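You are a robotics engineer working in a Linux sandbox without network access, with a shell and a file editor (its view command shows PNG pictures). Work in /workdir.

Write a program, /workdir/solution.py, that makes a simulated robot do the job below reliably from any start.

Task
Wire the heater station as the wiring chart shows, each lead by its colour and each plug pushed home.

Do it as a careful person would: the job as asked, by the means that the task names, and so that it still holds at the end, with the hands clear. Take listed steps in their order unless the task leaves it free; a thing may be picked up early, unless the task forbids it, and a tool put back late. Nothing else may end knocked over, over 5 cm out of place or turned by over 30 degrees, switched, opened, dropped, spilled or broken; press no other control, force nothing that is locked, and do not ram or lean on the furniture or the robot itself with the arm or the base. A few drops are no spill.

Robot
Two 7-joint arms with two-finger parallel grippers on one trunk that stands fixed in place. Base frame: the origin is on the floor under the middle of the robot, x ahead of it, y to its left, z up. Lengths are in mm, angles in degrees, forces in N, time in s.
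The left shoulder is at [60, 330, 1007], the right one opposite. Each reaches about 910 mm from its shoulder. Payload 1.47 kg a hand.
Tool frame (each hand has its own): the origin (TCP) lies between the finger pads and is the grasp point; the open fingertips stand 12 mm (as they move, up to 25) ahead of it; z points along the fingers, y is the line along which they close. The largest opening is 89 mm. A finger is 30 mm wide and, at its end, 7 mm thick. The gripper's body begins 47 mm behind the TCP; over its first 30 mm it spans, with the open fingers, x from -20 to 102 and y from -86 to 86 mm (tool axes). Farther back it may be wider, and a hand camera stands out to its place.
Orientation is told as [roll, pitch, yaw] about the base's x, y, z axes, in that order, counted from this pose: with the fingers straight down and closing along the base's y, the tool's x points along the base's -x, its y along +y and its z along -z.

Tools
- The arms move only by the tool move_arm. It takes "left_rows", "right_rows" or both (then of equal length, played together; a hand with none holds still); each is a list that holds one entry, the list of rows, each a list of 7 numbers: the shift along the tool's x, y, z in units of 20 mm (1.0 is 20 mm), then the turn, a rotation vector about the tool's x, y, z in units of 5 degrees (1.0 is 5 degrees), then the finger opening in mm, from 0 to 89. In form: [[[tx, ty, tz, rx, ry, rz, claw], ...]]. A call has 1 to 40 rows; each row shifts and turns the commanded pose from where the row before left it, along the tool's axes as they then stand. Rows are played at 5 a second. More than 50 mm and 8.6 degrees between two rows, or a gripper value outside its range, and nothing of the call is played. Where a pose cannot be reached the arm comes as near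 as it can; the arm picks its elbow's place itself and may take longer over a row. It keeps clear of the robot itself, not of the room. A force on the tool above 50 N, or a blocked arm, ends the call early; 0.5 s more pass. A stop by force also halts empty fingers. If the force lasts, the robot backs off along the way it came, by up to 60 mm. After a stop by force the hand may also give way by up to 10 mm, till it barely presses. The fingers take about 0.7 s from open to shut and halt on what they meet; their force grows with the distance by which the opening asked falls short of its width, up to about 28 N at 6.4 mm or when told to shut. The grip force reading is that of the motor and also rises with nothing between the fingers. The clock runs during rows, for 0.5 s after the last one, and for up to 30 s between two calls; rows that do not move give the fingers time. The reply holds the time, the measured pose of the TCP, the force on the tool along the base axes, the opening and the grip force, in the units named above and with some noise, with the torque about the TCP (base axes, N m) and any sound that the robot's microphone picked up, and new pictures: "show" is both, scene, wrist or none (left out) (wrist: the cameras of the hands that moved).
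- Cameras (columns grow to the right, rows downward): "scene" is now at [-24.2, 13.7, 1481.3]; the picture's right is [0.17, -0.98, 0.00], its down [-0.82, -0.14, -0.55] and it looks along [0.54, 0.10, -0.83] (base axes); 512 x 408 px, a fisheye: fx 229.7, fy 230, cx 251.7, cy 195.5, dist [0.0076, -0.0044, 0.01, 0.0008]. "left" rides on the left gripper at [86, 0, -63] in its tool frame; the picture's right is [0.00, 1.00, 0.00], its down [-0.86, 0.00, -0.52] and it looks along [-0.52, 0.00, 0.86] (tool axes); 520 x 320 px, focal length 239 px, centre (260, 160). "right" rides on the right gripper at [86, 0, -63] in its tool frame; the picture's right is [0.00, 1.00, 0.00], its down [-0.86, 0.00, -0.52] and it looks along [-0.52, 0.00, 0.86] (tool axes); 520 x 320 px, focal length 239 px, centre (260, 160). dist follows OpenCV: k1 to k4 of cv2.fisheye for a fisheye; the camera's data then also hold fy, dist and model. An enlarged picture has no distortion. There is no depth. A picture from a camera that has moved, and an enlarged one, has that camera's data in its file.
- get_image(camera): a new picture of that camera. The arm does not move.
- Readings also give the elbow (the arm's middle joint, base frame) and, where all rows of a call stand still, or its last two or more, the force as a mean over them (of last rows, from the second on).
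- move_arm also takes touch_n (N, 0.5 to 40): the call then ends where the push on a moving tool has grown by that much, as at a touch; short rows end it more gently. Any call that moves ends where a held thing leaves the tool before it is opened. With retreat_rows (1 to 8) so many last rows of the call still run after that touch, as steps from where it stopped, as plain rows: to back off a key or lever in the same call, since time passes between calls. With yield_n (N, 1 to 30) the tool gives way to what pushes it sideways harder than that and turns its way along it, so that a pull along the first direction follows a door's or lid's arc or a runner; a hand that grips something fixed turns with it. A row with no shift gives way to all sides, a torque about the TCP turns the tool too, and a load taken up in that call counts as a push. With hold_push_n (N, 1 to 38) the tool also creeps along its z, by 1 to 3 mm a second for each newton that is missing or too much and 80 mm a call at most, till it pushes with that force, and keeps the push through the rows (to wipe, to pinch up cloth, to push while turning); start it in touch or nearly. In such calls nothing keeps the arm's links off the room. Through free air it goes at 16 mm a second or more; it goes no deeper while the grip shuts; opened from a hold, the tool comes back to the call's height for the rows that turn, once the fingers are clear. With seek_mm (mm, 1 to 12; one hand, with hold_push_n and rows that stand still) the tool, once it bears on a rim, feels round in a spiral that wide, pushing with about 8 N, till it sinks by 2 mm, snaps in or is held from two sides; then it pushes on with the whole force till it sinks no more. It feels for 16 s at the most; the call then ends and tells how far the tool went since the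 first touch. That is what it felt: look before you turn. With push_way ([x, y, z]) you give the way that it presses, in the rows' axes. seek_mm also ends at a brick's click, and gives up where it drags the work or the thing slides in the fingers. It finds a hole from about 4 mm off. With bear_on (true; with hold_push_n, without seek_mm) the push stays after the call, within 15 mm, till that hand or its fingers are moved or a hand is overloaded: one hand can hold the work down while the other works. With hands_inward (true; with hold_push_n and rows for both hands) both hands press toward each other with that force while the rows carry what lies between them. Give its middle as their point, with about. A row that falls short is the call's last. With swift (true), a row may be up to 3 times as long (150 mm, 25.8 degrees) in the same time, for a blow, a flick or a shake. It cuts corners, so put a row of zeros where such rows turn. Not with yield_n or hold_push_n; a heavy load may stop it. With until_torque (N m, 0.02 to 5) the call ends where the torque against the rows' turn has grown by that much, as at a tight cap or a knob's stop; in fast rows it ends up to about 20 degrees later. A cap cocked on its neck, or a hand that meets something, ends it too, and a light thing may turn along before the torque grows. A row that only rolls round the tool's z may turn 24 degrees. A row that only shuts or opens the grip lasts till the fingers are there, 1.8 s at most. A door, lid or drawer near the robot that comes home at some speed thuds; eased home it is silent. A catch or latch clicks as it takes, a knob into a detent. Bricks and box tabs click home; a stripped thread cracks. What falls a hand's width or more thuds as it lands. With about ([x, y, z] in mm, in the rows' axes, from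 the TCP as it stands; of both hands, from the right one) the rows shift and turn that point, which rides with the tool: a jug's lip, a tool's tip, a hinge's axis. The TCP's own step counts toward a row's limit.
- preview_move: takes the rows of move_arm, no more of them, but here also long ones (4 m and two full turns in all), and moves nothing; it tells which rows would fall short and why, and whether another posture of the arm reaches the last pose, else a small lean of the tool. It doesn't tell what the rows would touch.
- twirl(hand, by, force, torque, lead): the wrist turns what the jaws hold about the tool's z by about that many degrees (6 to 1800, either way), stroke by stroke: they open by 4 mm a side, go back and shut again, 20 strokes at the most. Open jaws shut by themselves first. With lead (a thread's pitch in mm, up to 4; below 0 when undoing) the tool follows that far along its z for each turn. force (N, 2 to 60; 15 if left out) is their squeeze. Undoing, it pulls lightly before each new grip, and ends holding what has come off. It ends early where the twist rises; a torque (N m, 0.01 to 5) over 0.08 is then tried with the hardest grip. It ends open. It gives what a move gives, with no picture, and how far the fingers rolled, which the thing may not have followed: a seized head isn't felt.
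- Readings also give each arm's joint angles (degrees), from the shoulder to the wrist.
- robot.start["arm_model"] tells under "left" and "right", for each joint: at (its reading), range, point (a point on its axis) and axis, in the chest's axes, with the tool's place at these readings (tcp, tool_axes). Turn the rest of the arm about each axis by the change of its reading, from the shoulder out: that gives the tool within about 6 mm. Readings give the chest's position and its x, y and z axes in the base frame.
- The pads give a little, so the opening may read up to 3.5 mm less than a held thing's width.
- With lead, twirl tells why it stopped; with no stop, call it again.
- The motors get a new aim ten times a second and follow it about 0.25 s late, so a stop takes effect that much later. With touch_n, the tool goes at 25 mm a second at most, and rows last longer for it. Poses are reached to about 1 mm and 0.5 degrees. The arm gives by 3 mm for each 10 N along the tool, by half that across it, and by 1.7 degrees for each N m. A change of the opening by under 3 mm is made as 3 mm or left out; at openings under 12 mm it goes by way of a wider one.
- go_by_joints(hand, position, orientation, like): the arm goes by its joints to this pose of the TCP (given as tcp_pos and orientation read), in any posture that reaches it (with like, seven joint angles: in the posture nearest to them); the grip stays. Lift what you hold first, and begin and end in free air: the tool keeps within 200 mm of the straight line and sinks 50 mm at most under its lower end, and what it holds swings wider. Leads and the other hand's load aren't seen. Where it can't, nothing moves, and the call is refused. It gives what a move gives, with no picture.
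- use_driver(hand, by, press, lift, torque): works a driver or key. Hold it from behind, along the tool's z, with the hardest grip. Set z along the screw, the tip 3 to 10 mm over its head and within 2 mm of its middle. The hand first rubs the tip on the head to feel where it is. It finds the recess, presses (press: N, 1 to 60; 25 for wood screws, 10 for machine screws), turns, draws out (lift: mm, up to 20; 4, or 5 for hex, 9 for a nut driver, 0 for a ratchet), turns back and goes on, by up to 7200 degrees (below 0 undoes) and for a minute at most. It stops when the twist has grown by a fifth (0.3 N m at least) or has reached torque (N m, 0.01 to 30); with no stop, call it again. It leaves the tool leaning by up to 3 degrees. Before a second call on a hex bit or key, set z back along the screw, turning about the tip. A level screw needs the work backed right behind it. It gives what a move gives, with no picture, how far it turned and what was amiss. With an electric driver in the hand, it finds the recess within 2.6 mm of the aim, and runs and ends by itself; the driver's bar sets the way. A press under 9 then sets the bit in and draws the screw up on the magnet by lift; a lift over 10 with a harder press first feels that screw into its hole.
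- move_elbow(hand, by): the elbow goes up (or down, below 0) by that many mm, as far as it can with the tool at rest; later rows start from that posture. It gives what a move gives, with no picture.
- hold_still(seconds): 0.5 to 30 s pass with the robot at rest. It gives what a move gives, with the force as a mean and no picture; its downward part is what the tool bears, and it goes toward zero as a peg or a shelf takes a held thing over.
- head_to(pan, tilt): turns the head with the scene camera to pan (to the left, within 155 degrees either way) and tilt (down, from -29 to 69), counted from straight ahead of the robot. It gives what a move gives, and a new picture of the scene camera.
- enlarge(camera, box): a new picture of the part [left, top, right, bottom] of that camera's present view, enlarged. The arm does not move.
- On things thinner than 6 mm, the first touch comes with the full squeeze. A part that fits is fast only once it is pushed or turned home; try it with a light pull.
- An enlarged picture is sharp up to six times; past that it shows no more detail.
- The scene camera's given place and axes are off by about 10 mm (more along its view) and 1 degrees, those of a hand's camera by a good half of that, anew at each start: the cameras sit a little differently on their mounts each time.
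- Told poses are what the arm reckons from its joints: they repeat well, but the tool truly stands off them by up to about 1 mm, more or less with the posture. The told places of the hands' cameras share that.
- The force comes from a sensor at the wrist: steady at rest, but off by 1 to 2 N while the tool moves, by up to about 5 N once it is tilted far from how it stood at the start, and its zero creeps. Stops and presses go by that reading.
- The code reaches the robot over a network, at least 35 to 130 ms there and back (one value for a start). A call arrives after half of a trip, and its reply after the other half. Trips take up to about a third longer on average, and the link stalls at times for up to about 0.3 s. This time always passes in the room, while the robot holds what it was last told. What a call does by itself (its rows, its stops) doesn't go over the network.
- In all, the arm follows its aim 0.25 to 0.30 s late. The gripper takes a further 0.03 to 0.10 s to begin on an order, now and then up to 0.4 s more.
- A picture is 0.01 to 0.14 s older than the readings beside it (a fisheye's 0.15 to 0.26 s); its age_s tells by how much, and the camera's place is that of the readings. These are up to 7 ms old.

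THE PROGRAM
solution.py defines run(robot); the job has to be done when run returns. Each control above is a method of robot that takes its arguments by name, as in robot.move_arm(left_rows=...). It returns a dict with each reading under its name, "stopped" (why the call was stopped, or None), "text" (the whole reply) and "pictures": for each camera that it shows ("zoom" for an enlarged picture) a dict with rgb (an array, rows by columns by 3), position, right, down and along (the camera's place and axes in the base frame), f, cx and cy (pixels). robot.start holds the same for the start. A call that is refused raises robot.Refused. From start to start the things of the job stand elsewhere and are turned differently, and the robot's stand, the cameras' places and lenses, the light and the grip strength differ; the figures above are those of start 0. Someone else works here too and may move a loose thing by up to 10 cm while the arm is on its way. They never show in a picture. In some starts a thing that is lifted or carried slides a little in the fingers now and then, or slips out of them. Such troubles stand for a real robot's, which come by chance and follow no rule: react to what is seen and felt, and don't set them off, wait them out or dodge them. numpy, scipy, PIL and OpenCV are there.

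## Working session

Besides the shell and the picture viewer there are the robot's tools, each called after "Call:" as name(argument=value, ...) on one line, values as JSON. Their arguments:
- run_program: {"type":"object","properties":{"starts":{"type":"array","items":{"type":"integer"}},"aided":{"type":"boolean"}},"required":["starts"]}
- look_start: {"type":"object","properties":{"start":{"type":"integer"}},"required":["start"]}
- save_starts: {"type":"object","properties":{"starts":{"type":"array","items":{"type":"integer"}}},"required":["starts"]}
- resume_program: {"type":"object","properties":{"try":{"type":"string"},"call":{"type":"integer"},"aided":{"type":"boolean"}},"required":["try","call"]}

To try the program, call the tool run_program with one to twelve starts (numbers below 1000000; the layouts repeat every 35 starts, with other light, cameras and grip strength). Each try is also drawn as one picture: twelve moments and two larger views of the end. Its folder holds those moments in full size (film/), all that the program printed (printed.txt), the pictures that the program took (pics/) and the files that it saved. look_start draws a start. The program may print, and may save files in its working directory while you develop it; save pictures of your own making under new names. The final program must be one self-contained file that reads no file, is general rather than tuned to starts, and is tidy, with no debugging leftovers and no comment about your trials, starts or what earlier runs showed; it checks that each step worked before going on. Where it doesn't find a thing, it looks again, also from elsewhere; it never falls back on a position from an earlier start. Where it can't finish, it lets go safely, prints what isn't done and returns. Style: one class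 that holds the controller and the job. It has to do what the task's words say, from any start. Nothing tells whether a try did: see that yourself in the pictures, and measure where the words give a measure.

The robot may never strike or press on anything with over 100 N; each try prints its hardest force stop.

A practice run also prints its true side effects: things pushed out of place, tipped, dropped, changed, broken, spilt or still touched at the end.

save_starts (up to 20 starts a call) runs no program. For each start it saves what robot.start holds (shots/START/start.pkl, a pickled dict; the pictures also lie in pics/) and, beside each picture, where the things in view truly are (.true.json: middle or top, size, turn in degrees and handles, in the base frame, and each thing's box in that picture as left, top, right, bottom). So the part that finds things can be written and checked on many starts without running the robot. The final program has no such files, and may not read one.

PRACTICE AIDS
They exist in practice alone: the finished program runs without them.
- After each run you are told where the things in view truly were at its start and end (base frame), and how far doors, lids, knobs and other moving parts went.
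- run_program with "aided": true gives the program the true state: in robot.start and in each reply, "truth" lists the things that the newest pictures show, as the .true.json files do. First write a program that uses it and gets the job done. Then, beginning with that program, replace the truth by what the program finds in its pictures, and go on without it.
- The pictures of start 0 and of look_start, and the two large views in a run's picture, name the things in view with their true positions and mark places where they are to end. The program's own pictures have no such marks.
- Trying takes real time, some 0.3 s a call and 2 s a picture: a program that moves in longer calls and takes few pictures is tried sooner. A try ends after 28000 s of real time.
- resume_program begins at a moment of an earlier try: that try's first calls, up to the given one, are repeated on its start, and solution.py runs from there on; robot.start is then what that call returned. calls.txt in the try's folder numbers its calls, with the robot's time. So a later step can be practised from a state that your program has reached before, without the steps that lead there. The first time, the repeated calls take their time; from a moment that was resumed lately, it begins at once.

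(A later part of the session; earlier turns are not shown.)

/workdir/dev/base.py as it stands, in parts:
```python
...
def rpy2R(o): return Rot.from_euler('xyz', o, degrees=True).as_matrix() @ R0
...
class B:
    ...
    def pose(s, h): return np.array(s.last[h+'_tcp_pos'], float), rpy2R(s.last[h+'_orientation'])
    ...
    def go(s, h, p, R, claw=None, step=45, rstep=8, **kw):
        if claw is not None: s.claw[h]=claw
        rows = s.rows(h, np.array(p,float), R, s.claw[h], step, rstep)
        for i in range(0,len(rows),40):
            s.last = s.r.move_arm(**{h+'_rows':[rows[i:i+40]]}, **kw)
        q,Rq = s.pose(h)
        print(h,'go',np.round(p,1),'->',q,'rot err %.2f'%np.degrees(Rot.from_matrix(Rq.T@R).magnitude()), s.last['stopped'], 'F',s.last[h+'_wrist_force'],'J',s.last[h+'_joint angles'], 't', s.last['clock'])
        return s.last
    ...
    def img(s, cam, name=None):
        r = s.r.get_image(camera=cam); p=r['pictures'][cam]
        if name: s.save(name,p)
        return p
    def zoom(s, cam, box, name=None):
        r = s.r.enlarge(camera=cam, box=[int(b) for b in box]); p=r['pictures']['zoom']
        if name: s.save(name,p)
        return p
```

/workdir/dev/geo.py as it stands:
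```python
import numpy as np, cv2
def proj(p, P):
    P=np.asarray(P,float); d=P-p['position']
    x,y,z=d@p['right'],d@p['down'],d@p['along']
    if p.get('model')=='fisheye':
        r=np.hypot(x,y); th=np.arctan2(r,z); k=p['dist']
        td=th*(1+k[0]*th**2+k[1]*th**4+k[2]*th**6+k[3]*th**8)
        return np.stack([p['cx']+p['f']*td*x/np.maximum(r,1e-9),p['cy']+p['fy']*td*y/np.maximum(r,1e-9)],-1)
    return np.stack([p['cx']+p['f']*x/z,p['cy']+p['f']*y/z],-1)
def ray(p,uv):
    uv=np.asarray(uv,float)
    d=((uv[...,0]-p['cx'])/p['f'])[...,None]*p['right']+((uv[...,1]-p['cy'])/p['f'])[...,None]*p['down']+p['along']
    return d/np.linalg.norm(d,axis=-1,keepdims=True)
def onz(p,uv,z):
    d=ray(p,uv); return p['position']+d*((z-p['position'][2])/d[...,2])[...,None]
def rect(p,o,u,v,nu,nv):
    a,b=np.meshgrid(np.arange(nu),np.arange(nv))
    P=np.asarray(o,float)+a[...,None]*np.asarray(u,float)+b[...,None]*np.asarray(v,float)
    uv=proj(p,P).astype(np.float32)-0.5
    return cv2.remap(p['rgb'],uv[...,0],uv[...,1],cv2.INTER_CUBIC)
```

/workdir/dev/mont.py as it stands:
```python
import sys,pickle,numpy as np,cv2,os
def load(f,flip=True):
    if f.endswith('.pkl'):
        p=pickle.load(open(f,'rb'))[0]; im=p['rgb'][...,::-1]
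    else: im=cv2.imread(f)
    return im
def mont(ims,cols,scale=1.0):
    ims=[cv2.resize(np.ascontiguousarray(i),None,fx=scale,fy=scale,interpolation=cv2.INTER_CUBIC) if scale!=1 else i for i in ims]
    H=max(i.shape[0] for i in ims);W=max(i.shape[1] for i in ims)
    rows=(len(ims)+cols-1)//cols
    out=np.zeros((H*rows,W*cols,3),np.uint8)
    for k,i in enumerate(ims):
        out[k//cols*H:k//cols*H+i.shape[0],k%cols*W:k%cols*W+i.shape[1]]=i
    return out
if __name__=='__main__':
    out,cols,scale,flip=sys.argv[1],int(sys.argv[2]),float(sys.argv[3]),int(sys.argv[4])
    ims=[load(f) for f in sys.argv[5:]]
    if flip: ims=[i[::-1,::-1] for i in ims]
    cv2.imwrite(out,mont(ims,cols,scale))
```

View /workdir/pics/m0.png

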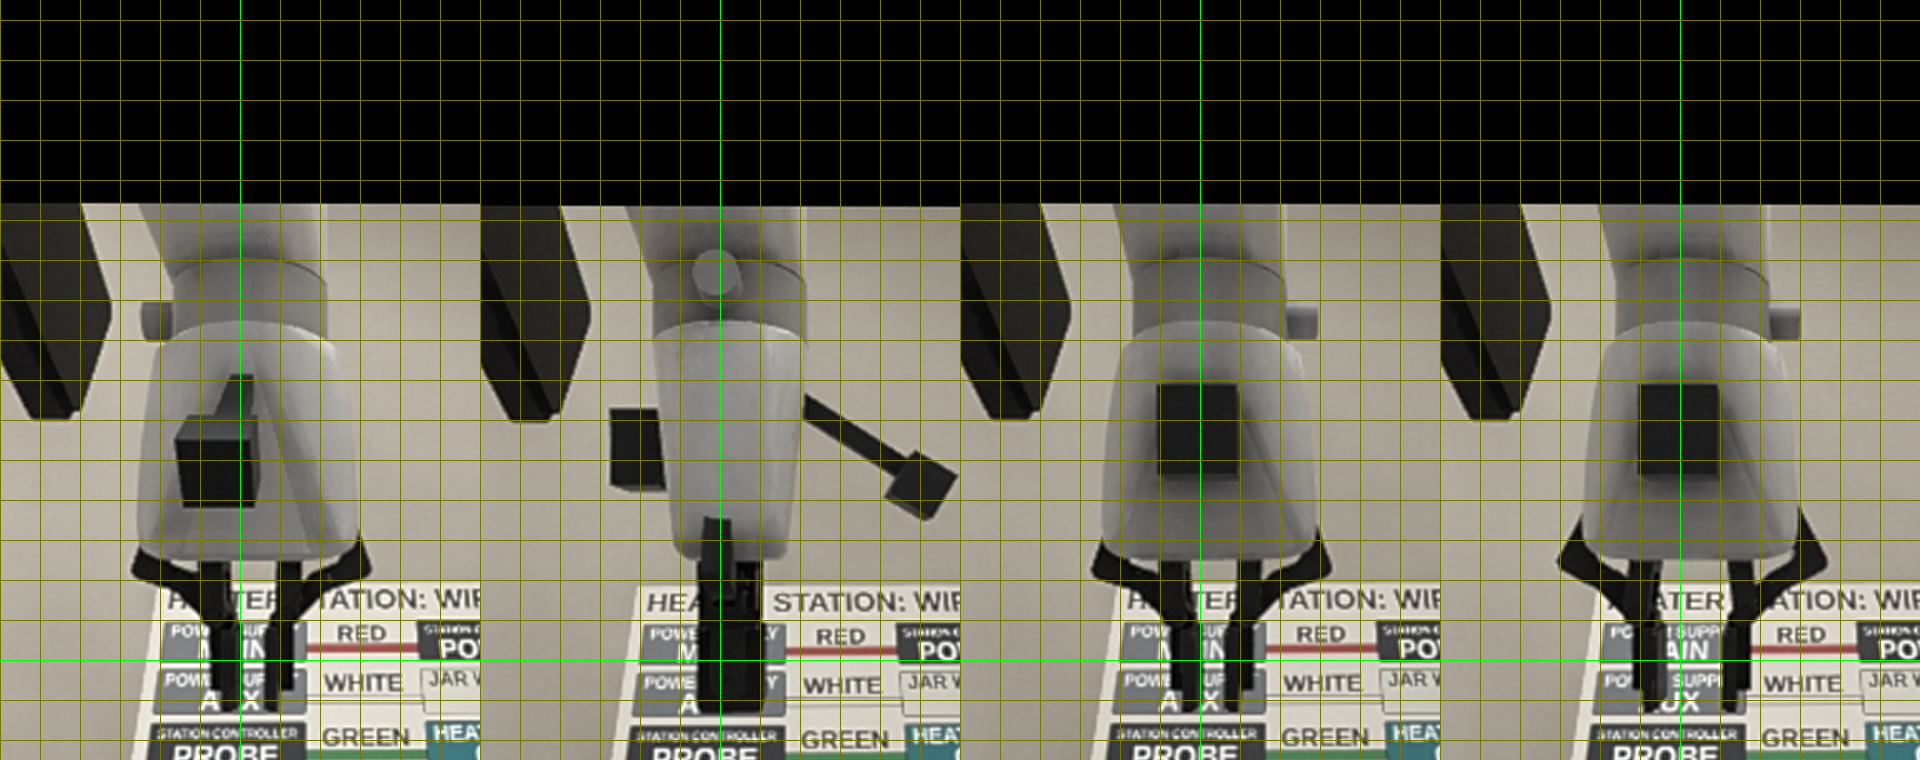

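View /workdir/pics/m1.png

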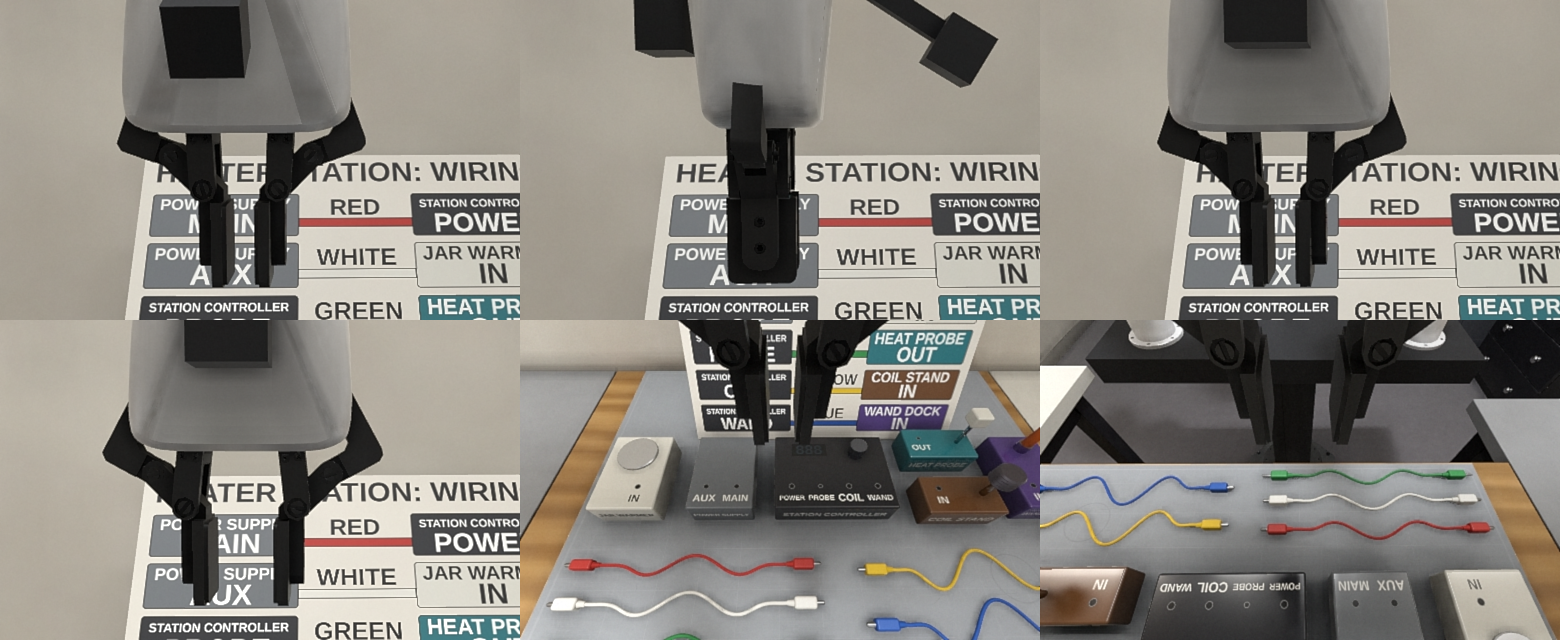

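```bash
cd /workdir; cat > dev/kin.py <<'EOF'
import numpy as np, pickle
from scipy.spatial.transform import Rotation as Rot
R0 = np.diag([-1.0, 1.0, -1.0])
def rod(a,t):
    K=np.array([[0,-a[2],a[1]],[a[2],0,-a[0]],[-a[1],a[0],0]])
    return np.eye(3)+np.sin(t)*K+(1-np.cos(t))*K@K
class Arm:
    def __init__(s,start,h):
        m=start['arm_model'][h]; s.at=np.radians(m['at']); s.lim=np.radians(m['range'])
        c=np.array(start['chest position'])
        s.pt=np.array(m['point'])+c; s.ax=np.array(m['axis']); s.ax/=np.linalg.norm(s.ax,axis=1)[:,None]
        s.tcp=np.array(m['tcp'])+c; s.R=Rot.from_matrix(np.array(m['tool_axes']).T).as_matrix()
    def fk(s,q):
        R=np.eye(3);t=np.zeros(3);P=[];A=[]
        for i in range(7):
            P.append(R@s.pt[i]+t);A.append(R@s.ax[i])
            Ri=rod(s.ax[i],q[i]-s.at[i]); t=t+R@(s.pt[i]-Ri@s.pt[i]); R=R@Ri
        return R@s.tcp+t,R@s.R,np.array(P),np.array(A)
    def ik(s,p,R,q,n=60):
        q=q.copy()
        for _ in range(n):
            t,Rq,P,A=s.fk(q)
            e=np.r_[(p-t)/300,Rot.from_matrix(R@Rq.T).as_rotvec()]
            if np.abs(e).max()<1e-3: return q,True
            J=np.vstack([np.cross(A,t-P).T/300,A.T])
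            dq=J.T@np.linalg.solve(J@J.T+2e-3*np.eye(6),e)
            q=np.clip(q+dq*min(1,0.4/np.abs(dq).max()),s.lim[:,0]+0.05,s.lim[:,1]-0.05)
        return q,False
def Rz(a): return Rot.from_euler('z',a,degrees=True).as_matrix()
def Ry(a): return Rot.from_euler('y',a,degrees=True).as_matrix()
EOF
python3 - <<'EOF'
import sys; sys.path.insert(0,'dev')
from kin import *
np.set_printoptions(precision=0,suppress=True,linewidth=200)
st=pickle.load(open('shots/0/start.pkl','rb'))
arms={h:Arm(st,h) for h in ('left','right')}
rng=np.random.default_rng(0)
def sols(h,p,R):
    a=arms[h]; out=[]
    for k in range(8):
        q0=a.at.copy(); q0[6]=[-2,0,2,0][k%4]
        if k>=4: q0[4]=[1.5,-1.5,2.8,-2.8][k-4]; q0[5]=[0.5,0.5,-0.5,-0.5][k-4]
        q,ok=a.ik(p,R,q0)
        if ok:
            t,Rq,P,A=a.fk(q)
            if not any(np.abs(q-o[0]).max()<0.5 for o in out): out.append((q,P))
    return out
for name,beta,flip in (('A',65,180),('B',45,0)):
  for h,p in (('left',[675,200,812]),('left',[675,15,812]),('left',[730,-60,812]),('right',[675,-60,812]),('right',[675,-330,812]),('right',[760,-190,812]),('left',[580,100,812])):
    for head in ((-40,0,) if h=='left' else (40,0)):
        R=Rz(head)@Ry(-beta)@Rz(flip)@R0
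        tcp=np.array(p)-R@[0,0,18]
        print(name,h,p,head)
        for q,P in sols(h,tcp,R): print('     ',np.degrees(q),'elbow',P[3],'wrist',P[5])
EOF
```

```text
A left [675, 200, 812] -40
      [  27.   31.  -26.  122.  129.   52. -145.] elbow [ 242.  263. 1233.] wrist [483. 304. 980.]
      [ 120.  -75. -111.  129.    5.  -25.  -84.] elbow [ 248.  554. 1063.] wrist [440. 299. 917.]
      [ 13.  52. -25. 113. -51. -67.  28.] elbow [ 319.  292. 1149.] wrist [492. 400. 864.]
      [ 123.  -71. -112.  105.  164.    0.  121.] elbow [ 253.  542. 1086.] wrist [546. 394. 959.]
A left [675, 200, 812] 0
      [ 37.  45. -18. 129.  19. -53.  11.] elbow [ 264.  196. 1178.] wrist [403. 214. 856.]
      [  25.   27.  -10.  122. -157.   34.  171.] elbow [ 227.  262. 1244.] wrist [467. 211. 992.]
      [ 114. -109. -100.  131. -172.   71.   74.] elbow [220. 558. 902.] wrist [426. 273. 905.]
A left [675, 15, 812] -40
      [  37.   36.  -14.  109.  150.   34. -153.] elbow [ 238.  210. 1214.] wrist [491. 124. 985.]
      [ -33.   68.   63.  102. -172.   17.  109.] elbow [ 321.  444. 1094.] wrist [545. 217. 947.]
      [ -6.  42.  33. 104. 158.  22. 172.] elbow [ 290.  325. 1196.] wrist [522. 157. 992.]
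      [ 35.  52. -23. 111. -30. -55.  28.] elbow [ 286.  196. 1147.] wrist [492. 215. 863.]
A left [675, 15, 812] 0
      [ 87.  77. -64.  88. 170.  -5. -94.] elbow [ 125.   43. 1052.] wrist [437. -61. 929.]
      [  45.   38.  -12.  105. -122.   33.  151.] elbow [ 225.  183. 1207.] wrist [463.  52. 984.]
      [ 153.  -85. -103.  114. -157.   81.  101.] elbow [ 344.  417. 1018.] wrist [441.  90. 937.]
A left [730, -60, 812] -40
      [  37.   49.   -9.   84.  149.   22. -148.] elbow [ 271.  184. 1159.] wrist [541.  46. 983.]
      [ -5.  70.  51.  95.   8. -33. -57.] elbow [ 349.  315. 1077.] wrist [492.  57. 886.]
      [ 54.  76. -57.  83. -30. -53.  70.] elbow [ 267.  120. 1049.] wrist [584. 156. 901.]
      [ -10.   68.   51.   78. -169.   10.  119.] elbow [ 347.  340. 1087.] wrist [601. 136. 957.]
      [  5.  56.  32.  78. 166.  11. 164.] elbow [ 325.  280. 1134.] wrist [583.  91. 990.]
      [ 30.  59. -12.  90. -30. -40.  27.] elbow [ 306.  198. 1112.] wrist [546. 139. 862.]
A left [730, -60, 812] 0
      [ 37.  77.  26.  51.  68. -53. -67.] elbow [ 283.  133. 1026.] wrist [ 477. -129.  897.]
      [ 75.  73. -64.  86. -51.  -3. 120.] elbow [ 178.   64. 1070.] wrist [506.   6. 958.]
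      [ 53.  54. -25.  82. -99.  23. 136.] elbow [ 237.  131. 1141.] wrist [513.  -8. 974.]
      [  64.   85.  -57.   41.  172.  -27. -101.] elbow [ 230.   85. 1003.] wrist [ 496. -135.  937.]
      [ 171.  -83. -107.   90. -151.   73.  101.] elbow [ 357.  324. 1027.] wrist [496.  15. 937.]
A right [675, -60, 812] 40
      [  52.   38.  -35.  115.  146.   44. -141.] elbow [ 217. -179. 1210.] wrist [ 479. -162.  977.]
      [ 155.  -60. -132.  121.  -12.  -39.  -42.] elbow [ 323. -410. 1121.] wrist [ 440. -191.  873.]
      [ 45.  60. -43. 110. -33. -66.  44.] elbow [ 279. -163. 1119.] wrist [ 507. -270.  874.]
      [ -41.   71.   66.  104. -172.   14.  103.] elbow [ 306. -482. 1080.] wrist [ 544. -266.  939.]
      [ 153.  -51. -129.  106.  161.   17.  153.] elbow [ 299. -408. 1167.] wrist [ 535. -222.  985.]
      [ 127. -104. -101.  110. -147.   27.   46.] elbow [ 271. -524.  926.] wrist [ 509. -270.  876.]
A right [675, -60, 812] 0
      [ 75.  60. -44. 117.  34. -32.  27.] elbow [ 167.  -76. 1119.] wrist [407. -95. 863.]
      [  35.   34.   -5.  111. -131.   36.  154.] elbow [ 233. -216. 1221.] wrist [464. -94. 986.]
      [ 88.  75. -66.  97. 172.   3. -97.] elbow [ 118.  -44. 1062.] wrist [439.  15. 932.]
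      [ 143.  -95.  -99.  120. -165.   82.   92.] elbow [ 323. -465.  972.] wrist [ 436. -136.  927.]
A right [675, -330, 812] 40
      [ 110.  -61. -111.  118.   78.    6. -150.] elbow [ 196. -563. 1133.] wrist [ 488. -437.  984.]
      [ 102.  -76. -114.  126.  -21.   -6.  -68.] elbow [ 170. -603. 1057.] wrist [ 437. -438.  898.]
      [  7.  63. -41. 100. -58. -82.  40.] elbow [ 342. -328. 1102.] wrist [ 503. -537.  871.]
      [  34.   46.  -55.  121.  124.   78. -135.] elbow [ 276. -234. 1188.] wrist [ 474. -428.  972.]
      [ 113.  -75. -121.   95. -150.  -19.   65.] elbow [ 215. -579. 1058.] wrist [ 525. -546.  894.]
      [ 110.  -81. -105.   95.  155.  -18.  117.] elbow [ 210. -586. 1038.] wrist [ 546. -527.  955.]
      [ 118.  -66. -135.  103. -110.  -25.   30.] elbow [ 227. -562. 1090.] wrist [ 494. -531.  864.]
A right [675, -330, 812] 0
      [ 128.  -74. -114.  131.   13.  -66.  -68.] elbow [ 274. -529. 1067.] wrist [ 423. -260.  898.]
      [ 19.  45. -22. 133.  -4. -60.  17.] elbow [ 294. -270. 1181.] wrist [ 404. -352.  858.]
      [  93. -113. -102.  131. -167.   54.   60.] elbow [ 128. -592.  882.] wrist [ 419. -396.  890.]
A right [760, -190, 812] 40
      [  33.   47.  -35.  103.  129.   54. -131.] elbow [ 280. -223. 1177.] wrist [ 555. -287.  969.]
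      [ 133.  -75. -117.  109.   -9.  -16.  -66.] elbow [ 293. -508. 1061.] wrist [ 522. -299.  896.]
      [ 16.  66. -35.  85. -52. -64.  50.] elbow [ 342. -278. 1087.] wrist [ 597. -402.  879.]
      [ 136.  -79. -122.   82. -139.   -9.   63.] elbow [ 303. -500. 1038.] wrist [ 608. -406.  893.]
      [ 138.  -77. -112.   79.  156.  -10.  129.] elbow [ 308. -489. 1053.] wrist [ 630. -377.  967.]
      [ 128.  -89. -112.   93. -109.    3.   19.] elbow [ 279. -531.  990.] wrist [ 569. -383.  859.]
A right [760, -190, 812] 0
      [ 159.  -77. -117.  100.   25.  -65.  -69.] elbow [ 348. -393. 1050.] wrist [ 509. -119.  899.]
      [ 52.  62. -47. 112.   3. -39.  44.] elbow [ 260. -136. 1111.] wrist [ 497. -243.  875.]
      [  23.   40.  -11.  100. -155.   24.  170.] elbow [ 272. -250. 1200.] wrist [ 552. -204.  992.]
      [  66.   66.  -59.   97.  172.   17. -114.] elbow [ 216.  -94. 1100.] wrist [ 533. -121.  952.]
      [ 127. -113.  -92.  111. -171.   64.   69.] elbow [ 264. -513.  890.] wrist [ 508. -261.  899.]
A left [580, 100, 812] -40
      [  47.   22.  -29.  136.  148.   47. -156.] elbow [ 182.  236. 1262.] wrist [399. 212. 987.]
      [ 146.  -54. -132.  142.  -16.  -51.  -41.] elbow [ 296.  441. 1150.] wrist [345. 231. 872.]
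      [ -62.   75.   71.  129. -172.   22.   93.] elbow [ 240.  559. 1067.] wrist [446. 311. 927.]
      [ 140.  -36. -124.  131.  156.   29.  162.] elbow [ 238.  421. 1227.] wrist [435. 253. 989.]
A left [580, 100, 812] 0
      [ 81.  51. -40. 139.  36. -44.  28.] elbow [ 132.   85. 1161.] wrist [311. 135. 863.]
      [-110.  -26.  143.  131. -135.   35.  172.] elbow [ 147.  185. 1252.] wrist [372. 110. 992.]
      [  38.   21.   -5.  133. -135.   43.  161.] elbow [ 182.  239. 1263.] wrist [370. 124. 989.]
      [108.  76. -70. 122. 172.  10. -89.] elbow [  17.   40. 1061.] wrist [339.  24. 922.]
      [ 131.  -90. -103.  142. -165.   90.   99.] elbow [291. 517. 995.] wrist [345. 175. 934.]
B left [675, 200, 812] -40
      [ 27.  28. -20. 115. 100.  29.  63.] elbow [ 231.  261. 1241.] wrist [ 506.  253. 1024.]
      [ 147.  -48. -137.   92. -172.  -16.  -57.] elbow [ 285.  431. 1173.] wrist [ 595.  350. 1029.]
      [ 151.  -36. -134.  115.   78.    1.   64.] elbow [ 254.  396. 1223.] wrist [ 505.  253. 1023.]
      [  32.   54.  -51.  102.  -72.  -60. -116.] elbow [ 299.  228. 1152.] wrist [557. 388. 976.]
B left [675, 200, 812] 0
      [ 59.  46. -60. 122. -52. -27. -97.] elbow [ 217.  156. 1191.] wrist [481. 275. 993.]
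      [  21.   29.  -13.  109. -128.    3.  -41.] elbow [ 239.  274. 1238.] wrist [ 528.  249. 1040.]
      [ 30.  31. -10. 126.  31. -22. 170.] elbow [ 234.  238. 1230.] wrist [435. 187. 946.]
      [  38.   32.  -22.  128.   15.  -21. -172.] elbow [ 227.  223. 1229.] wrist [435. 210. 946.]
      [ 49.  38. -33. 104. 149.  -3.  61.] elbow [ 221.  186. 1212.] wrist [ 514.  134. 1026.]
      [  36.   33.  -27.  103. -156.   -3.   -5.] elbow [ 236.  231. 1225.] wrist [ 541.  206. 1053.]
B left [675, 15, 812] -40
      [   4.   40.   18.  111.  -33.  -13. -172.] elbow [ 286.  299. 1199.] wrist [497. 177. 946.]
      [ 39.  37. -10. 101. 102.  11.  75.] elbow [ 235.  201. 1210.] wrist [ 495.   70. 1013.]
      [   5.   46.   22.   81. -172.  -13.  -32.] elbow [ 303.  287. 1174.] wrist [ 592.  137. 1045.]
      [ 62.  43. -40. 103. 109.  26.  83.] elbow [ 198.  142. 1192.] wrist [ 488.   73. 1006.]
      [  31.   45.  -22.   96.  -80.  -29. -108.] elbow [ 276.  223. 1182.] wrist [565. 201. 982.]
B left [675, 15, 812] 0
      [ 55.  40. -33. 104. -62.   5. -84.] elbow [ 212.  163. 1201.] wrist [ 494.   90. 1005.]
      [ 83.  61. -55. 103.  70.   8. 172.] elbow [ 137.   66. 1123.] wrist [435.   5. 946.]
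      [  71.   48.  -44.  110.    4.   -3. -137.] elbow [ 175.  113. 1176.] wrist [449.  67. 960.]
      [ 44.  51.  -2.  78. 117. -31.  93.] elbow [ 250.  150. 1150.] wrist [485. -61. 996.]
      [  64.   60.  -50.   72. -155.  -25.   27.] elbow [ 216.  105. 1124.] wrist [ 535.  -20. 1047.]
B left [730, -60, 812] -40
      [  11.   52.   19.   89.  -30.   -2. -172.] elbow [ 314.  262. 1148.] wrist [552. 102. 946.]
      [ 44.  51. -15.  82.  80.  12. 105.] elbow [ 256.  159. 1152.] wrist [529.  13. 985.]
      [  24.   72.    8.   30. -172.  -35.  -21.] elbow [ 327.  204. 1046.] wrist [ 643.   50. 1049.]
      [  35.   71.  -37.   42. -110.  -39.  -49.] elbow [ 317.  190. 1062.] wrist [ 650.   82. 1034.]
B left [730, -60, 812] 0
      [  48.   52.  -22.   82.  -40.   16. -104.] elbow [ 248.  147. 1149.] wrist [530.  14. 986.]
      [  64.   59.  -40.   84.    5.   11. -134.] elbow [ 211.  101. 1122.] wrist [505.  -6. 962.]
B right [675, -60, 812] 40
      [  -6.   39.   23.  114.  -39.  -14. -172.] elbow [ 285. -334. 1202.] wrist [ 497. -222.  946.]
      [  34.   45.  -31.  100.  -76.  -37. -111.] elbow [ 275. -220. 1181.] wrist [ 562. -247.  980.]
      [ 39.  34. -16. 105. 105.  17.  71.] elbow [ 230. -211. 1221.] wrist [ 499. -114. 1017.]
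B right [675, -60, 812] 0
      [ 63.  42. -46. 111. -48.  -6. -94.] elbow [ 197. -148. 1198.] wrist [ 484. -136.  995.]
      [ 70.  48. -40. 110.  56.  -5. 172.] elbow [ 174. -111. 1173.] wrist [435. -50. 946.]
      [  67.   44.  -42.  116.   10.   -8. -147.] elbow [ 183. -129. 1189.] wrist [ 443. -101.  954.]
      [ 57.  50. -33.  81. 168. -18.  53.] elbow [ 221. -132. 1160.] wrist [ 520.    1. 1031.]
      [  68.   57.  -62.   89. -116.  -22.  -14.] elbow [ 202. -107. 1144.] wrist [ 540.  -78. 1051.]
B right [675, -330, 812] 40
      [  12.   56.  -46.   94.  -80.  -66. -120.] elbow [ 325. -311. 1141.] wrist [ 553. -518.  972.]
      [ 36.  38. -50. 115. 100.  54.  62.] elbow [ 251. -244. 1219.] wrist [ 508. -383. 1025.]
      [ 133.  -55. -134.   85. -172.  -27.  -70.] elbow [ 265. -495. 1147.] wrist [ 591. -493. 1017.]
      [121. -80. -92.  94. 106. -43.  -9.] elbow [ 252. -552. 1056.] wrist [ 580. -426. 1052.]
B right [675, -330, 812] 0
      [  17.   30.  -24.  130.  -25.  -27. -151.] elbow [ 247. -294. 1236.] wrist [ 441. -366.  952.]
      [  42.   46.  -59.  123.  -53.  -40. -109.] elbow [ 262. -210. 1189.] wrist [ 470. -402.  982.]
      [ -5.  28.   7. 132.   7. -25. 172.] elbow [ 244. -339. 1241.] wrist [ 435. -320.  946.]
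      [ 158.  -29. -162.  110. -146.    3.  -44.] elbow [ 238. -384. 1239.] wrist [ 526. -383. 1038.]
B right [760, -190, 812] 40
      [   1.   58.   -8.   64. -116.  -39.  -87.] elbow [ 337. -333. 1117.] wrist [ 667. -367. 1002.]
      [ 30.  43. -28.  95.  94.  35.  77.] elbow [ 275. -234. 1189.] wrist [ 578. -246. 1011.]
      [ 165.  -63. -149.   57. -172.  -31.  -53.] elbow [ 339. -377. 1102.] wrist [ 680. -336. 1031.]
      [152. -80. -98.  65. 107. -43.  -6.] elbow [ 340. -421. 1051.] wrist [ 663. -282. 1053.]
B right [760, -190, 812] 0
      [  33.   42.  -25.  108.  -11.  -11. -148.] elbow [ 268. -223. 1191.] wrist [ 527. -230.  954.]
      [  32.   43.  -30.  102.  -51.  -10. -109.] elbow [ 273. -230. 1189.] wrist [ 555. -262.  982.]
      [ 32.  43. -14. 103.  49. -10. 154.] elbow [ 269. -214. 1185.] wrist [ 524. -157.  951.]
      [ 40.  54. -49.  86. -98. -22. -50.] elbow [ 281. -194. 1153.] wrist [ 607. -248. 1034.]
B left [580, 100, 812] -40
      [  17.   26.   -9.  134.  -50.  -32. -155.] elbow [ 231.  286. 1247.] wrist [420. 276. 950.]
      [ 38.  19. -14. 126. 123.  16.  49.] elbow [ 181.  250. 1267.] wrist [ 427.  154. 1035.]
      [ -27.   33.   46.  115. -172.   -1.  -42.] elbow [ 247.  383. 1232.] wrist [ 500.  234. 1039.]
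      [ 73.  27. -51. 128. 120.  29.  62.] elbow [ 147.  185. 1252.] wrist [ 413.  153. 1025.]
      [ 136.  -44. -122.  122. -131.    7.  -97.] elbow [ 252.  454. 1198.] wrist [480. 282. 993.]
B left [580, 100, 812] 0
      [  41.   20.  -17.  125. -111.   14.  -46.] elbow [ 180.  245. 1266.] wrist [ 430.  155. 1036.]
      [ 69.  31. -29. 133.  52. -21. 172.] elbow [ 152.  161. 1234.] wrist [340.  90. 946.]
      [  86.   38.  -58.  139.   -6.  -17. -129.] elbow [ 119.  131. 1221.] wrist [359. 159. 966.]
      [ 98.  53. -61. 123. 113.   7. 129.] elbow [  72.   78. 1165.] wrist [359.  41. 966.]
```

```bash
cd /workdir; python3 - <<'EOF'
import json,glob,pickle
seen={}
for f in glob.glob('shots/*/pics/*.true.json'):
    for t in json.load(open(f))['things']:
        if 'lead' in t['name'] or 'plug' in t['name']: continue
        seen[t['name']]=t
for f in glob.glob('runs/00[46]_start0/*.pkl'):
    p,st=pickle.load(open(f,'rb'))
    for t in st.get('truth',[]):
        if 'lead' in t['name'] or 'plug' in t['name']: continue
        seen[t['name']+'0']=t
for k,v in seen.items(): print(k,v)
import sys; sys.path.insert(0,'dev')
from geo import *; from mont import mont
ims=[]
for n in ['b0','e0']:
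    p,st=pickle.load(open(f'runs/004_start0/{n}.pkl','rb'))
    s=0.5
    im=rect(p,[820,300,795],[0,-s,0],[-s,0,0],1400,440)[...,::-1].copy()
    for k in range(-400,301,50):
        cv2.line(im,(int((300-k)/s),0),(int((300-k)/s),440),(0,120,120),1); cv2.putText(im,str(k),(int((300-k)/s),10),0,0.4,(0,0,255))
    for k in range(600,821,50):
        cv2.line(im,(0,int((820-k)/s)),(1400,int((820-k)/s)),(0,120,120),1); cv2.putText(im,str(k),(0,int((820-k)/s)),0,0.4,(0,0,255))
    ims.append(im)
cv2.imwrite('pics/m0.png',mont(ims,1))
EOF
```

```text
coil stand {'name': 'coil stand', 'centre': [664.0, -200.0, 796.0], 'size': [100.0, 55.0, 90.0], 'yaw': -90.0, 'tilt': 0, 'foot_top_z': [751.0, 841.0], 'box': [25, 187, 112, 238]}
power supply {'name': 'power supply', 'centre': [709.0, 136.0, 771.0], 'size': [85.0, 120.0, 40.0], 'yaw': -90.0, 'tilt': 0, 'foot_top_z': [751.0, 791.0], 'box': [231, 210, 282, 270]}
jar warmer {'name': 'jar warmer', 'centre': [704.0, 290.0, 773.0], 'size': [85.0, 120.0, 44.0], 'yaw': -90.0, 'tilt': 0, 'foot_top_z': [751.0, 795.0], 'box': [193, 156, 252, 226]}
station controller0 {'name': 'station controller', 'centre': [697.0, -53.0, 777.0], 'size': [160.0, 120.0, 52.0], 'yaw': -90.0, 'tilt': 0, 'foot_top_z': [751.0, 803.0]}
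power supply0 {'name': 'power supply', 'centre': [697.0, 97.0, 771.0], 'size': [85.0, 120.0, 40.0], 'yaw': -90.0, 'tilt': 0, 'foot_top_z': [751.0, 791.0]}
grey work board0 {'name': 'grey work board', 'centre': [722.0, -53.0, 745.0], 'size': [720.0, 520.0, 11.0], 'yaw': -90.0, 'tilt': 0, 'foot_top_z': [740.0, 751.0]}
jar warmer0 {'name': 'jar warmer', 'centre': [697.0, 222.0, 773.0], 'size': [85.0, 120.0, 44.0], 'yaw': -90.0, 'tilt': 0, 'foot_top_z': [751.0, 795.0]}
wiring chart0 {'name': 'wiring chart', 'centre': [879.0, -53.0, 884.0], 'size': [420.0, 193.0, 265.0], 'yaw': -90.0, 'tilt': 0, 'foot_top_z': [751.0, 1016.0]}
coil stand0 {'name': 'coil stand', 'centre': [657.0, -218.0, 796.0], 'size': [100.0, 55.0, 90.0], 'yaw': -90.0, 'tilt': 0, 'foot_top_z': [751.0, 841.0]}
wand dock0 {'name': 'wand dock', 'centre': [697.0, -333.0, 808.0], 'size': [70.0, 120.0, 115.0], 'yaw': -90.0, 'tilt': 0, 'foot_top_z': [751.0, 866.0]}
```

View /workdir/pics/m0.png

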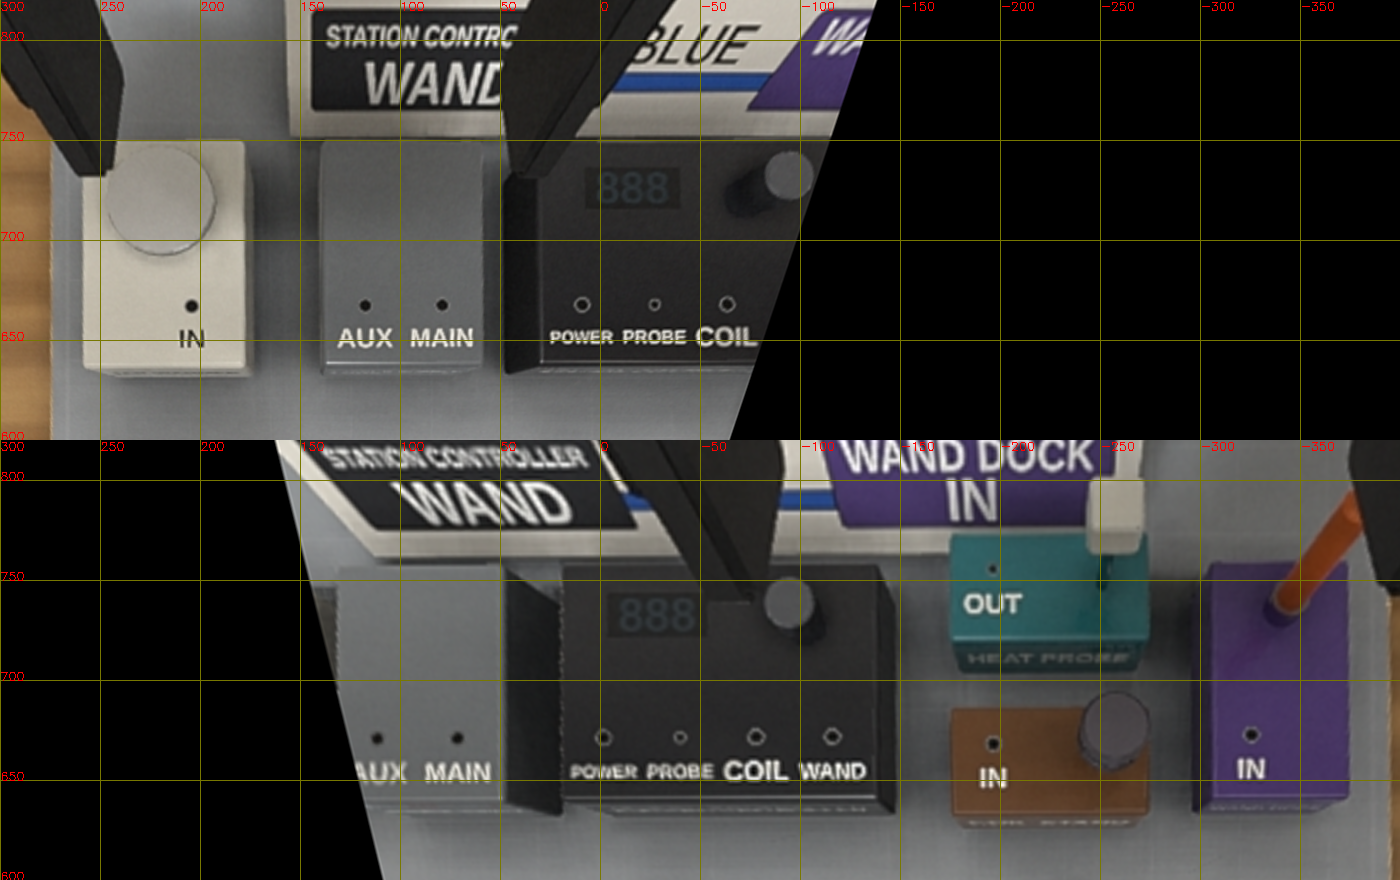

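```bash
cd /workdir; cat >> dev/base.py <<'EOF'
def grip_in_plug(alpha, opt, front=1.5, clear=1.0):
    """tool pose in plug frame (x=a tip direction, z=n up face, origin at body's front face)"""
    al=np.radians(alpha); a=np.array([1.,0,0]); n=np.array([0,0,1.])
    z=np.sin(al)*a-np.cos(al)*n; u=-np.cos(al)*a-np.sin(al)*n
    x=u if opt=='A' else -u
    R=np.stack([x,np.cross(z,x),z],1)
    p=np.array([-front-24*np.sin(al)-15*np.cos(al),0,-6.5+clear+24*np.cos(al)+15*np.sin(al)])
    return p,R
def lying(yaw): return Rot.from_euler('z',yaw,degrees=True).as_matrix()
def upright(head): return Rot.from_euler('z',head,degrees=True).as_matrix()@Rot.from_euler('y',90,degrees=True).as_matrix()@Rot.from_euler('x',180,degrees=True).as_matrix()
def short(r,h): return ' '.join(f"{k}={r[h+'_'+k]}" for k in ('tcp_pos','wrist_force','torque','finger_gap','grasp_force'))+' '+str(r['stopped'])+' | '+' '.join(l for l in r['text'].split('\n') if not l.startswith(('left_','right_','chest','head','truth')))[:400]
def plugs(r): return [(t['name'],t['centre'],t['tilt']) for t in r.get('truth',[]) if 'plug' in t['name']]
EOF
cat > dev/e3.py <<'EOF'
OPT,AL='A',30
def run(robot):
    b=B(robot); h='left'
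    robot.head_to(pan=0,tilt=45)
    def shot(n):
        b.zoom('scene',[170,130,310,260],'s'+n); b.img(h,'h'+n)
    b.go('right',[400,-400,1100],rpy2R([0,0,0]))
    gp,gR=grip_in_plug(AL,OPT)
    P=np.array([577,-22,757.5]); Rp=lying(-90)
    tp,tR=P+Rp@gp,Rp@gR
    b.go(h,[450,150,1000],rpy2R([0,0,130]),claw=30)
    b.go(h,tp+[0,0,80],tR,claw=30)
    shot('0')
    b.go(h,tp,tR,touch_n=5)
    b.go(h,tp,tR,claw=0); r=robot.hold_still(seconds=0.7); b.last=r; print(short(r,h))
    shot('1'); b.zoom(h,[200,200,320,320],'z1')
    b.go(h,tp+[0,30,70],tR,step=20)
    shot('2')
    S=np.array([669,77,791.]); Ru=upright(-20)
    print(Ru, Ru@gR)
    b.go(h,S+[-20,0,45]+Ru@gp,Ru@gR,step=20,rstep=5)
    shot('3'); b.zoom(h,[200,200,320,320],'z3')
    b.go(h,S+[0,0,14]+Ru@gp,Ru@gR,step=20,rstep=5)
    shot('4'); b.zoom(h,[200,200,320,320],'z4')
    r=b.go(h,S+[0,0,0]+Ru@gp,Ru@gR,step=2,touch_n=4); print(short(r,h))
    way=list(map(float,(Ru@gR).T@[0,0,-1]))
    r=robot.move_arm(left_rows=[[[0,0,0,0,0,0,0]]*5],hold_push_n=25,seek_mm=5,push_way=way); b.last=r; print(short(r,h))
    shot('5'); b.zoom(h,[200,200,320,320],'z5')
    p,R=b.pose(h)
    b.go(h,p,R,claw=22); r=robot.hold_still(seconds=0.7); b.last=r; print(short(r,h))
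    p,R=b.pose(h)
    b.go(h,p-R[:,2]*60,R,step=10)
    shot('6')
    b.go(h,p-R[:,2]*160,R,step=20)
    shot('7')
    b.go(h,[400,350,1100],R,step=40)
    r=robot.get_image(camera='scene'); print(plugs(r))
    shot('8')
EOF
cat dev/base.py dev/e3.py > solution.py; python3 -c "
exec(open('dev/base.py').read())
print(upright(0).round(2)); gp,gR=grip_in_plug(30,'A'); print((upright(0)@gR).round(2), upright(0)@gp)"
```

```text
[[ 0.  0. -1.]
 [ 0. -1. -0.]
 [-1.  0. -0.]]
[[ 0.5   0.    0.87]
 [ 0.   -1.    0.  ]
 [ 0.87  0.   -0.5 ]] [-2.27846097e+01 -2.79030993e-15  2.64903811e+01]
```

Call:
run_program(starts=[0], aided=true)

```text
start 0: the program ran to its end; ended at 45 s after 40 calls; force stops 0; side effects: none; picture: runs/007_start0/film.png
truly, at the start (base frame, mm): red lead middle [576.0, 127.0, 754.0]; red plug middle [577.0, 264.0, 757.0], turned 43.0 degrees; red plug middle [577.0, -10.0, 757.0], turned 135.0 degrees; white lead middle [533.0, 127.0, 754.0]; white plug middle [534.0, 264.0, 757.0], turned 43.0 degrees; white plug middle [534.0, -10.0, 757.0], turned 135.0 degrees; green lead middle [490.0, 127.0, 754.0]; green plug middle [491.0, 266.0, 757.0], turned 60.0 degrees; green plug middle [491.0, -12.0, 757.0], turned 118.0 degrees; yellow lead middle [567.0, -233.0, 754.0]; yellow plug middle [570.0, -96.0, 757.0], turned 24.0 degrees; yellow plug middle [570.0, -370.0, 757.0], turned 150.0 degrees; blue lead middle [509.0, -233.0, 754.0]; blue plug middle [512.0, -96.0, 757.0], turned 24.0 degrees; blue plug middle [512.0, -370.0, 757.0], turned 150.0 degrees; jar warmer middle [697.0, 222.0, 773.0], turned -90.0 degrees
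truly, at the end (base frame, mm): red lead middle [662.0, 162.0, 833.0]; red plug middle [611.0, 255.0, 765.0], turned -155.0 degrees; red plug middle [668.0, 77.0, 804.0], turned -20.0 degrees; white lead middle [533.0, 127.0, 754.0]; white plug middle [534.0, 264.0, 757.0], turned 164.0 degrees; white plug middle [534.0, -10.0, 757.0], turned 44.0 degrees; green lead middle [490.0, 127.0, 754.0]; green plug middle [491.0, 266.0, 757.0], turned 131.0 degrees; green plug middle [491.0, -12.0, 757.0], turned 66.0 degrees; yellow lead middle [567.0, -233.0, 754.0]; yellow plug middle [570.0, -96.0, 757.0], turned -166.0 degrees; yellow plug middle [570.0, -370.0, 757.0], turned 15.0 degrees; blue lead middle [509.0, -233.0, 754.0]; blue plug middle [512.0, -96.0, 757.0], turned -165.0 degrees; blue plug middle [512.0, -370.0, 757.0], turned 17.0 degrees; wand dock middle [697.0, -333.0, 808.0], turned -90.0 degrees
-10.9, -46.2, 33.1] t 27.8
left go [647.6  84.8 817.5] -> [647.5  84.8 824.6] rot err 0.22 stopped in row 7 (left hand): the force on the tool changed by as much as was asked; the commanded pose now lies on the row's line, as far along as the tool got F [1.7, 0.7, -0.1] J [53.7, 47.2, -37.0, 125.7, -10.2, -47.2, 33.1] t 30.0
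tcp_pos=[647.5, 84.8, 824.6] wrist_force=[1.7, 0.7, -0.1] torque=[-0.18, -0.04, -0.24] finger_gap=13.2 grasp_force=27.5 stopped in row 7 (left hand): the force on the tool changed by as much as was asked; the commanded pose now lies on the row's line, as far along as the tool got | clock: 30.0 left joints allow a turn about the tool's z of: [300.0, -300.0] stopped in row 7 (left hand): the force on the tool changed by as much as was asked; the commanded pose now lies on the row's line, as far along as the tool got
tcp_pos=[646.2, 85.5, 815.9] wrist_force=[2.9, 1.2, 0.3] torque=[-0.11, 0.05, -0.34] finger_gap=13.2 grasp_force=28.4 stopped in row 5 (left hand): it sank and bears again, or is held from two sides; the commanded pose is now the measured one | clock: 34.9 left joints allow a turn about the tool's z of: [300.0, -290.0] the left tool went since the first touch: [-1.2, 0.6, -7.8] heard: snap stopped in row 5 (left hand): it sank and bears again, or is held from two sides; the commanded pose is now the measured one
left go [646.2  85.5 815.9] -> [646.1  84.5 815.7] rot err 0.28 None F [1.2, -0.3, 1.7] J [53.0, 51.1, -35.7, 125.1, -6.7, -53.1, 31.9] t 36.2
tcp_pos=[646.1, 84.6, 815.7] wrist_force=[1.1, -0.3, 2.1] torque=[-0.19, 0.0, -0.32] finger_gap=22.0 grasp_force=0.1 None | clock: 37.5
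left go [595.9 103.5 842.7] -> [596.7 104.4 842.1] rot err 0.28 None F [1.3, 1.2, -0.8] J [57.3, 42.2, -38.0, 138.2, -6.2, -56.7, 28.3] t 39.5
left go [512.3 135.  887.6] -> [511.2 135.6 888.1] rot err 0.14 None F [1.4, 1.5, -1.1] J [68.1, 24.7, -45.4, 158.8, -4.0, -59.7, 19.8] t 41.6
left go [ 400  350 1100] -> [ 399.1  351.  1099. ] rot err 0.24 None F [1.5, 1.1, -1.2] J [9.2, -73.0, -23.8, 170.7, 13.5, 23.2, -40.8] t 44.3
[('red plug', [611.0, 255.0, 765.0], 53), ('red plug', [668.0, 77.0, 804.0], 3), ('white plug', [534.0, 264.0, 757.0], 90), ('white plug', [534.0, -10.0, 757.0], 90), ('green plug', [491.0, 266.0, 757.0], 90), ('green plug', [491.0, -12.0, 757.0], 90), ('yellow plug', [570.0, -96.0, 757.0], 90), ('yellow plug', [570.0, -370.0, 757.0], 90), ('blue plug', [512.0, -96.0, 757.0], 90), ('blue plug', [512.0, -370.0, 757.0], 90)]
```

```bash
cd /workdir/runs/007_start0; cut -c1-250 printed.txt | head -14;  python3 ../../dev/mont.py /workdir/pics/m0.png 3 1 0 s[0-8].pkl;  python3 ../../dev/mont.py /workdir/pics/m1.png 3 1 0 h0.pkl h1.pkl z1.pkl h2.pkl h3.pkl z3.pkl h4.pkl z4.pkl z5.pkl h6.pkl h7.pkl h8.pkl
```

```text
right go [ 400 -400 1100] -> [ 400.  -400.  1099.7] rot err 0.00 None F [0.0, 0.1, -0.1] J [47.4, -37.1, -40.5, 118.0, -23.1, 91.8, -167.6] t 4.1
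left go [ 450  150 1000] -> [449.8 150.7 999.9] rot err 0.30 None F [-0.6, -0.2, 0.1] J [26.5, -8.8, -1.7, 121.0, -0.3, 67.8, -24.8] t 8.1
left go [577.    4.5 860.3] -> [576.9   3.4 860.7] rot err 0.53 None F [1.6, 0.8, 0.6] J [30.7, 27.2, -6.5, 103.7, 44.9, 45.2, 83.5] t 12.4
left go [577.    4.5 780.3] -> [576.8   4.  780.3] rot err 0.46 None F [1.9, 1.0, 0.7] J [28.9, 35.5, -2.9, 104.4, 51.6, 36.8, 75.4] t 16.4
left go [577.    4.5 780.3] -> [576.3   3.7 780.7] rot err 0.28 None F [0.6, -0.3, 2.4] J [28.6, 35.7, -3.0, 103.9, 51.1, 37.9, 75.4] t 17.2
tcp_pos=[576.5, 4.0, 780.6] wrist_force=[1.2, -0.3, 2.5] torque=[-0.15, 0.27, -0.17] finger_gap=13.2 grasp_force=27.7 None | clock: 18.5
left go [577.   34.5 850.3] -> [576.9  35.5 848.6] rot err 0.17 None F [1.8, 0.6, -0.7] J [27.6, 26.2, -6.2, 107.0, 45.9, 44.7, 79.3] t 20.2
[[ 2.08653677e-16 -3.42020143e-01 -9.39692621e-01]
 [-7.59437276e-17 -9.39692621e-01  3.42020143e-01]
 [-1.00000000e+00  2.71926215e-32 -2.22044605e-16]] [[ 4.69846310e-01 -3.42020143e-01  8.13797681e-01]
 [-1.71010072e-01 -9.39692621e-01 -2.96198133e-01]
 [ 8.66025404e-01  2.71926215e-32 -5.00000000e-01]]
left go [627.6  84.8 862.5] -> [628.2  84.8 863.5] rot err 0.41 None F [1.3, 1.2, -0.9] J [58.8, 39.2, -40.8, 132.0, -10.8, -44.9, 31.2] t 26.5
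left go [647.6  84.8 831.5] -> [647.1  84.5 831. ] rot err 0.28 None F [1.4, 1.1, -0.8] J [54.1, 46.0, -37.5, 126.2, -10.9, -46.2, 33.1] t 27.8
```

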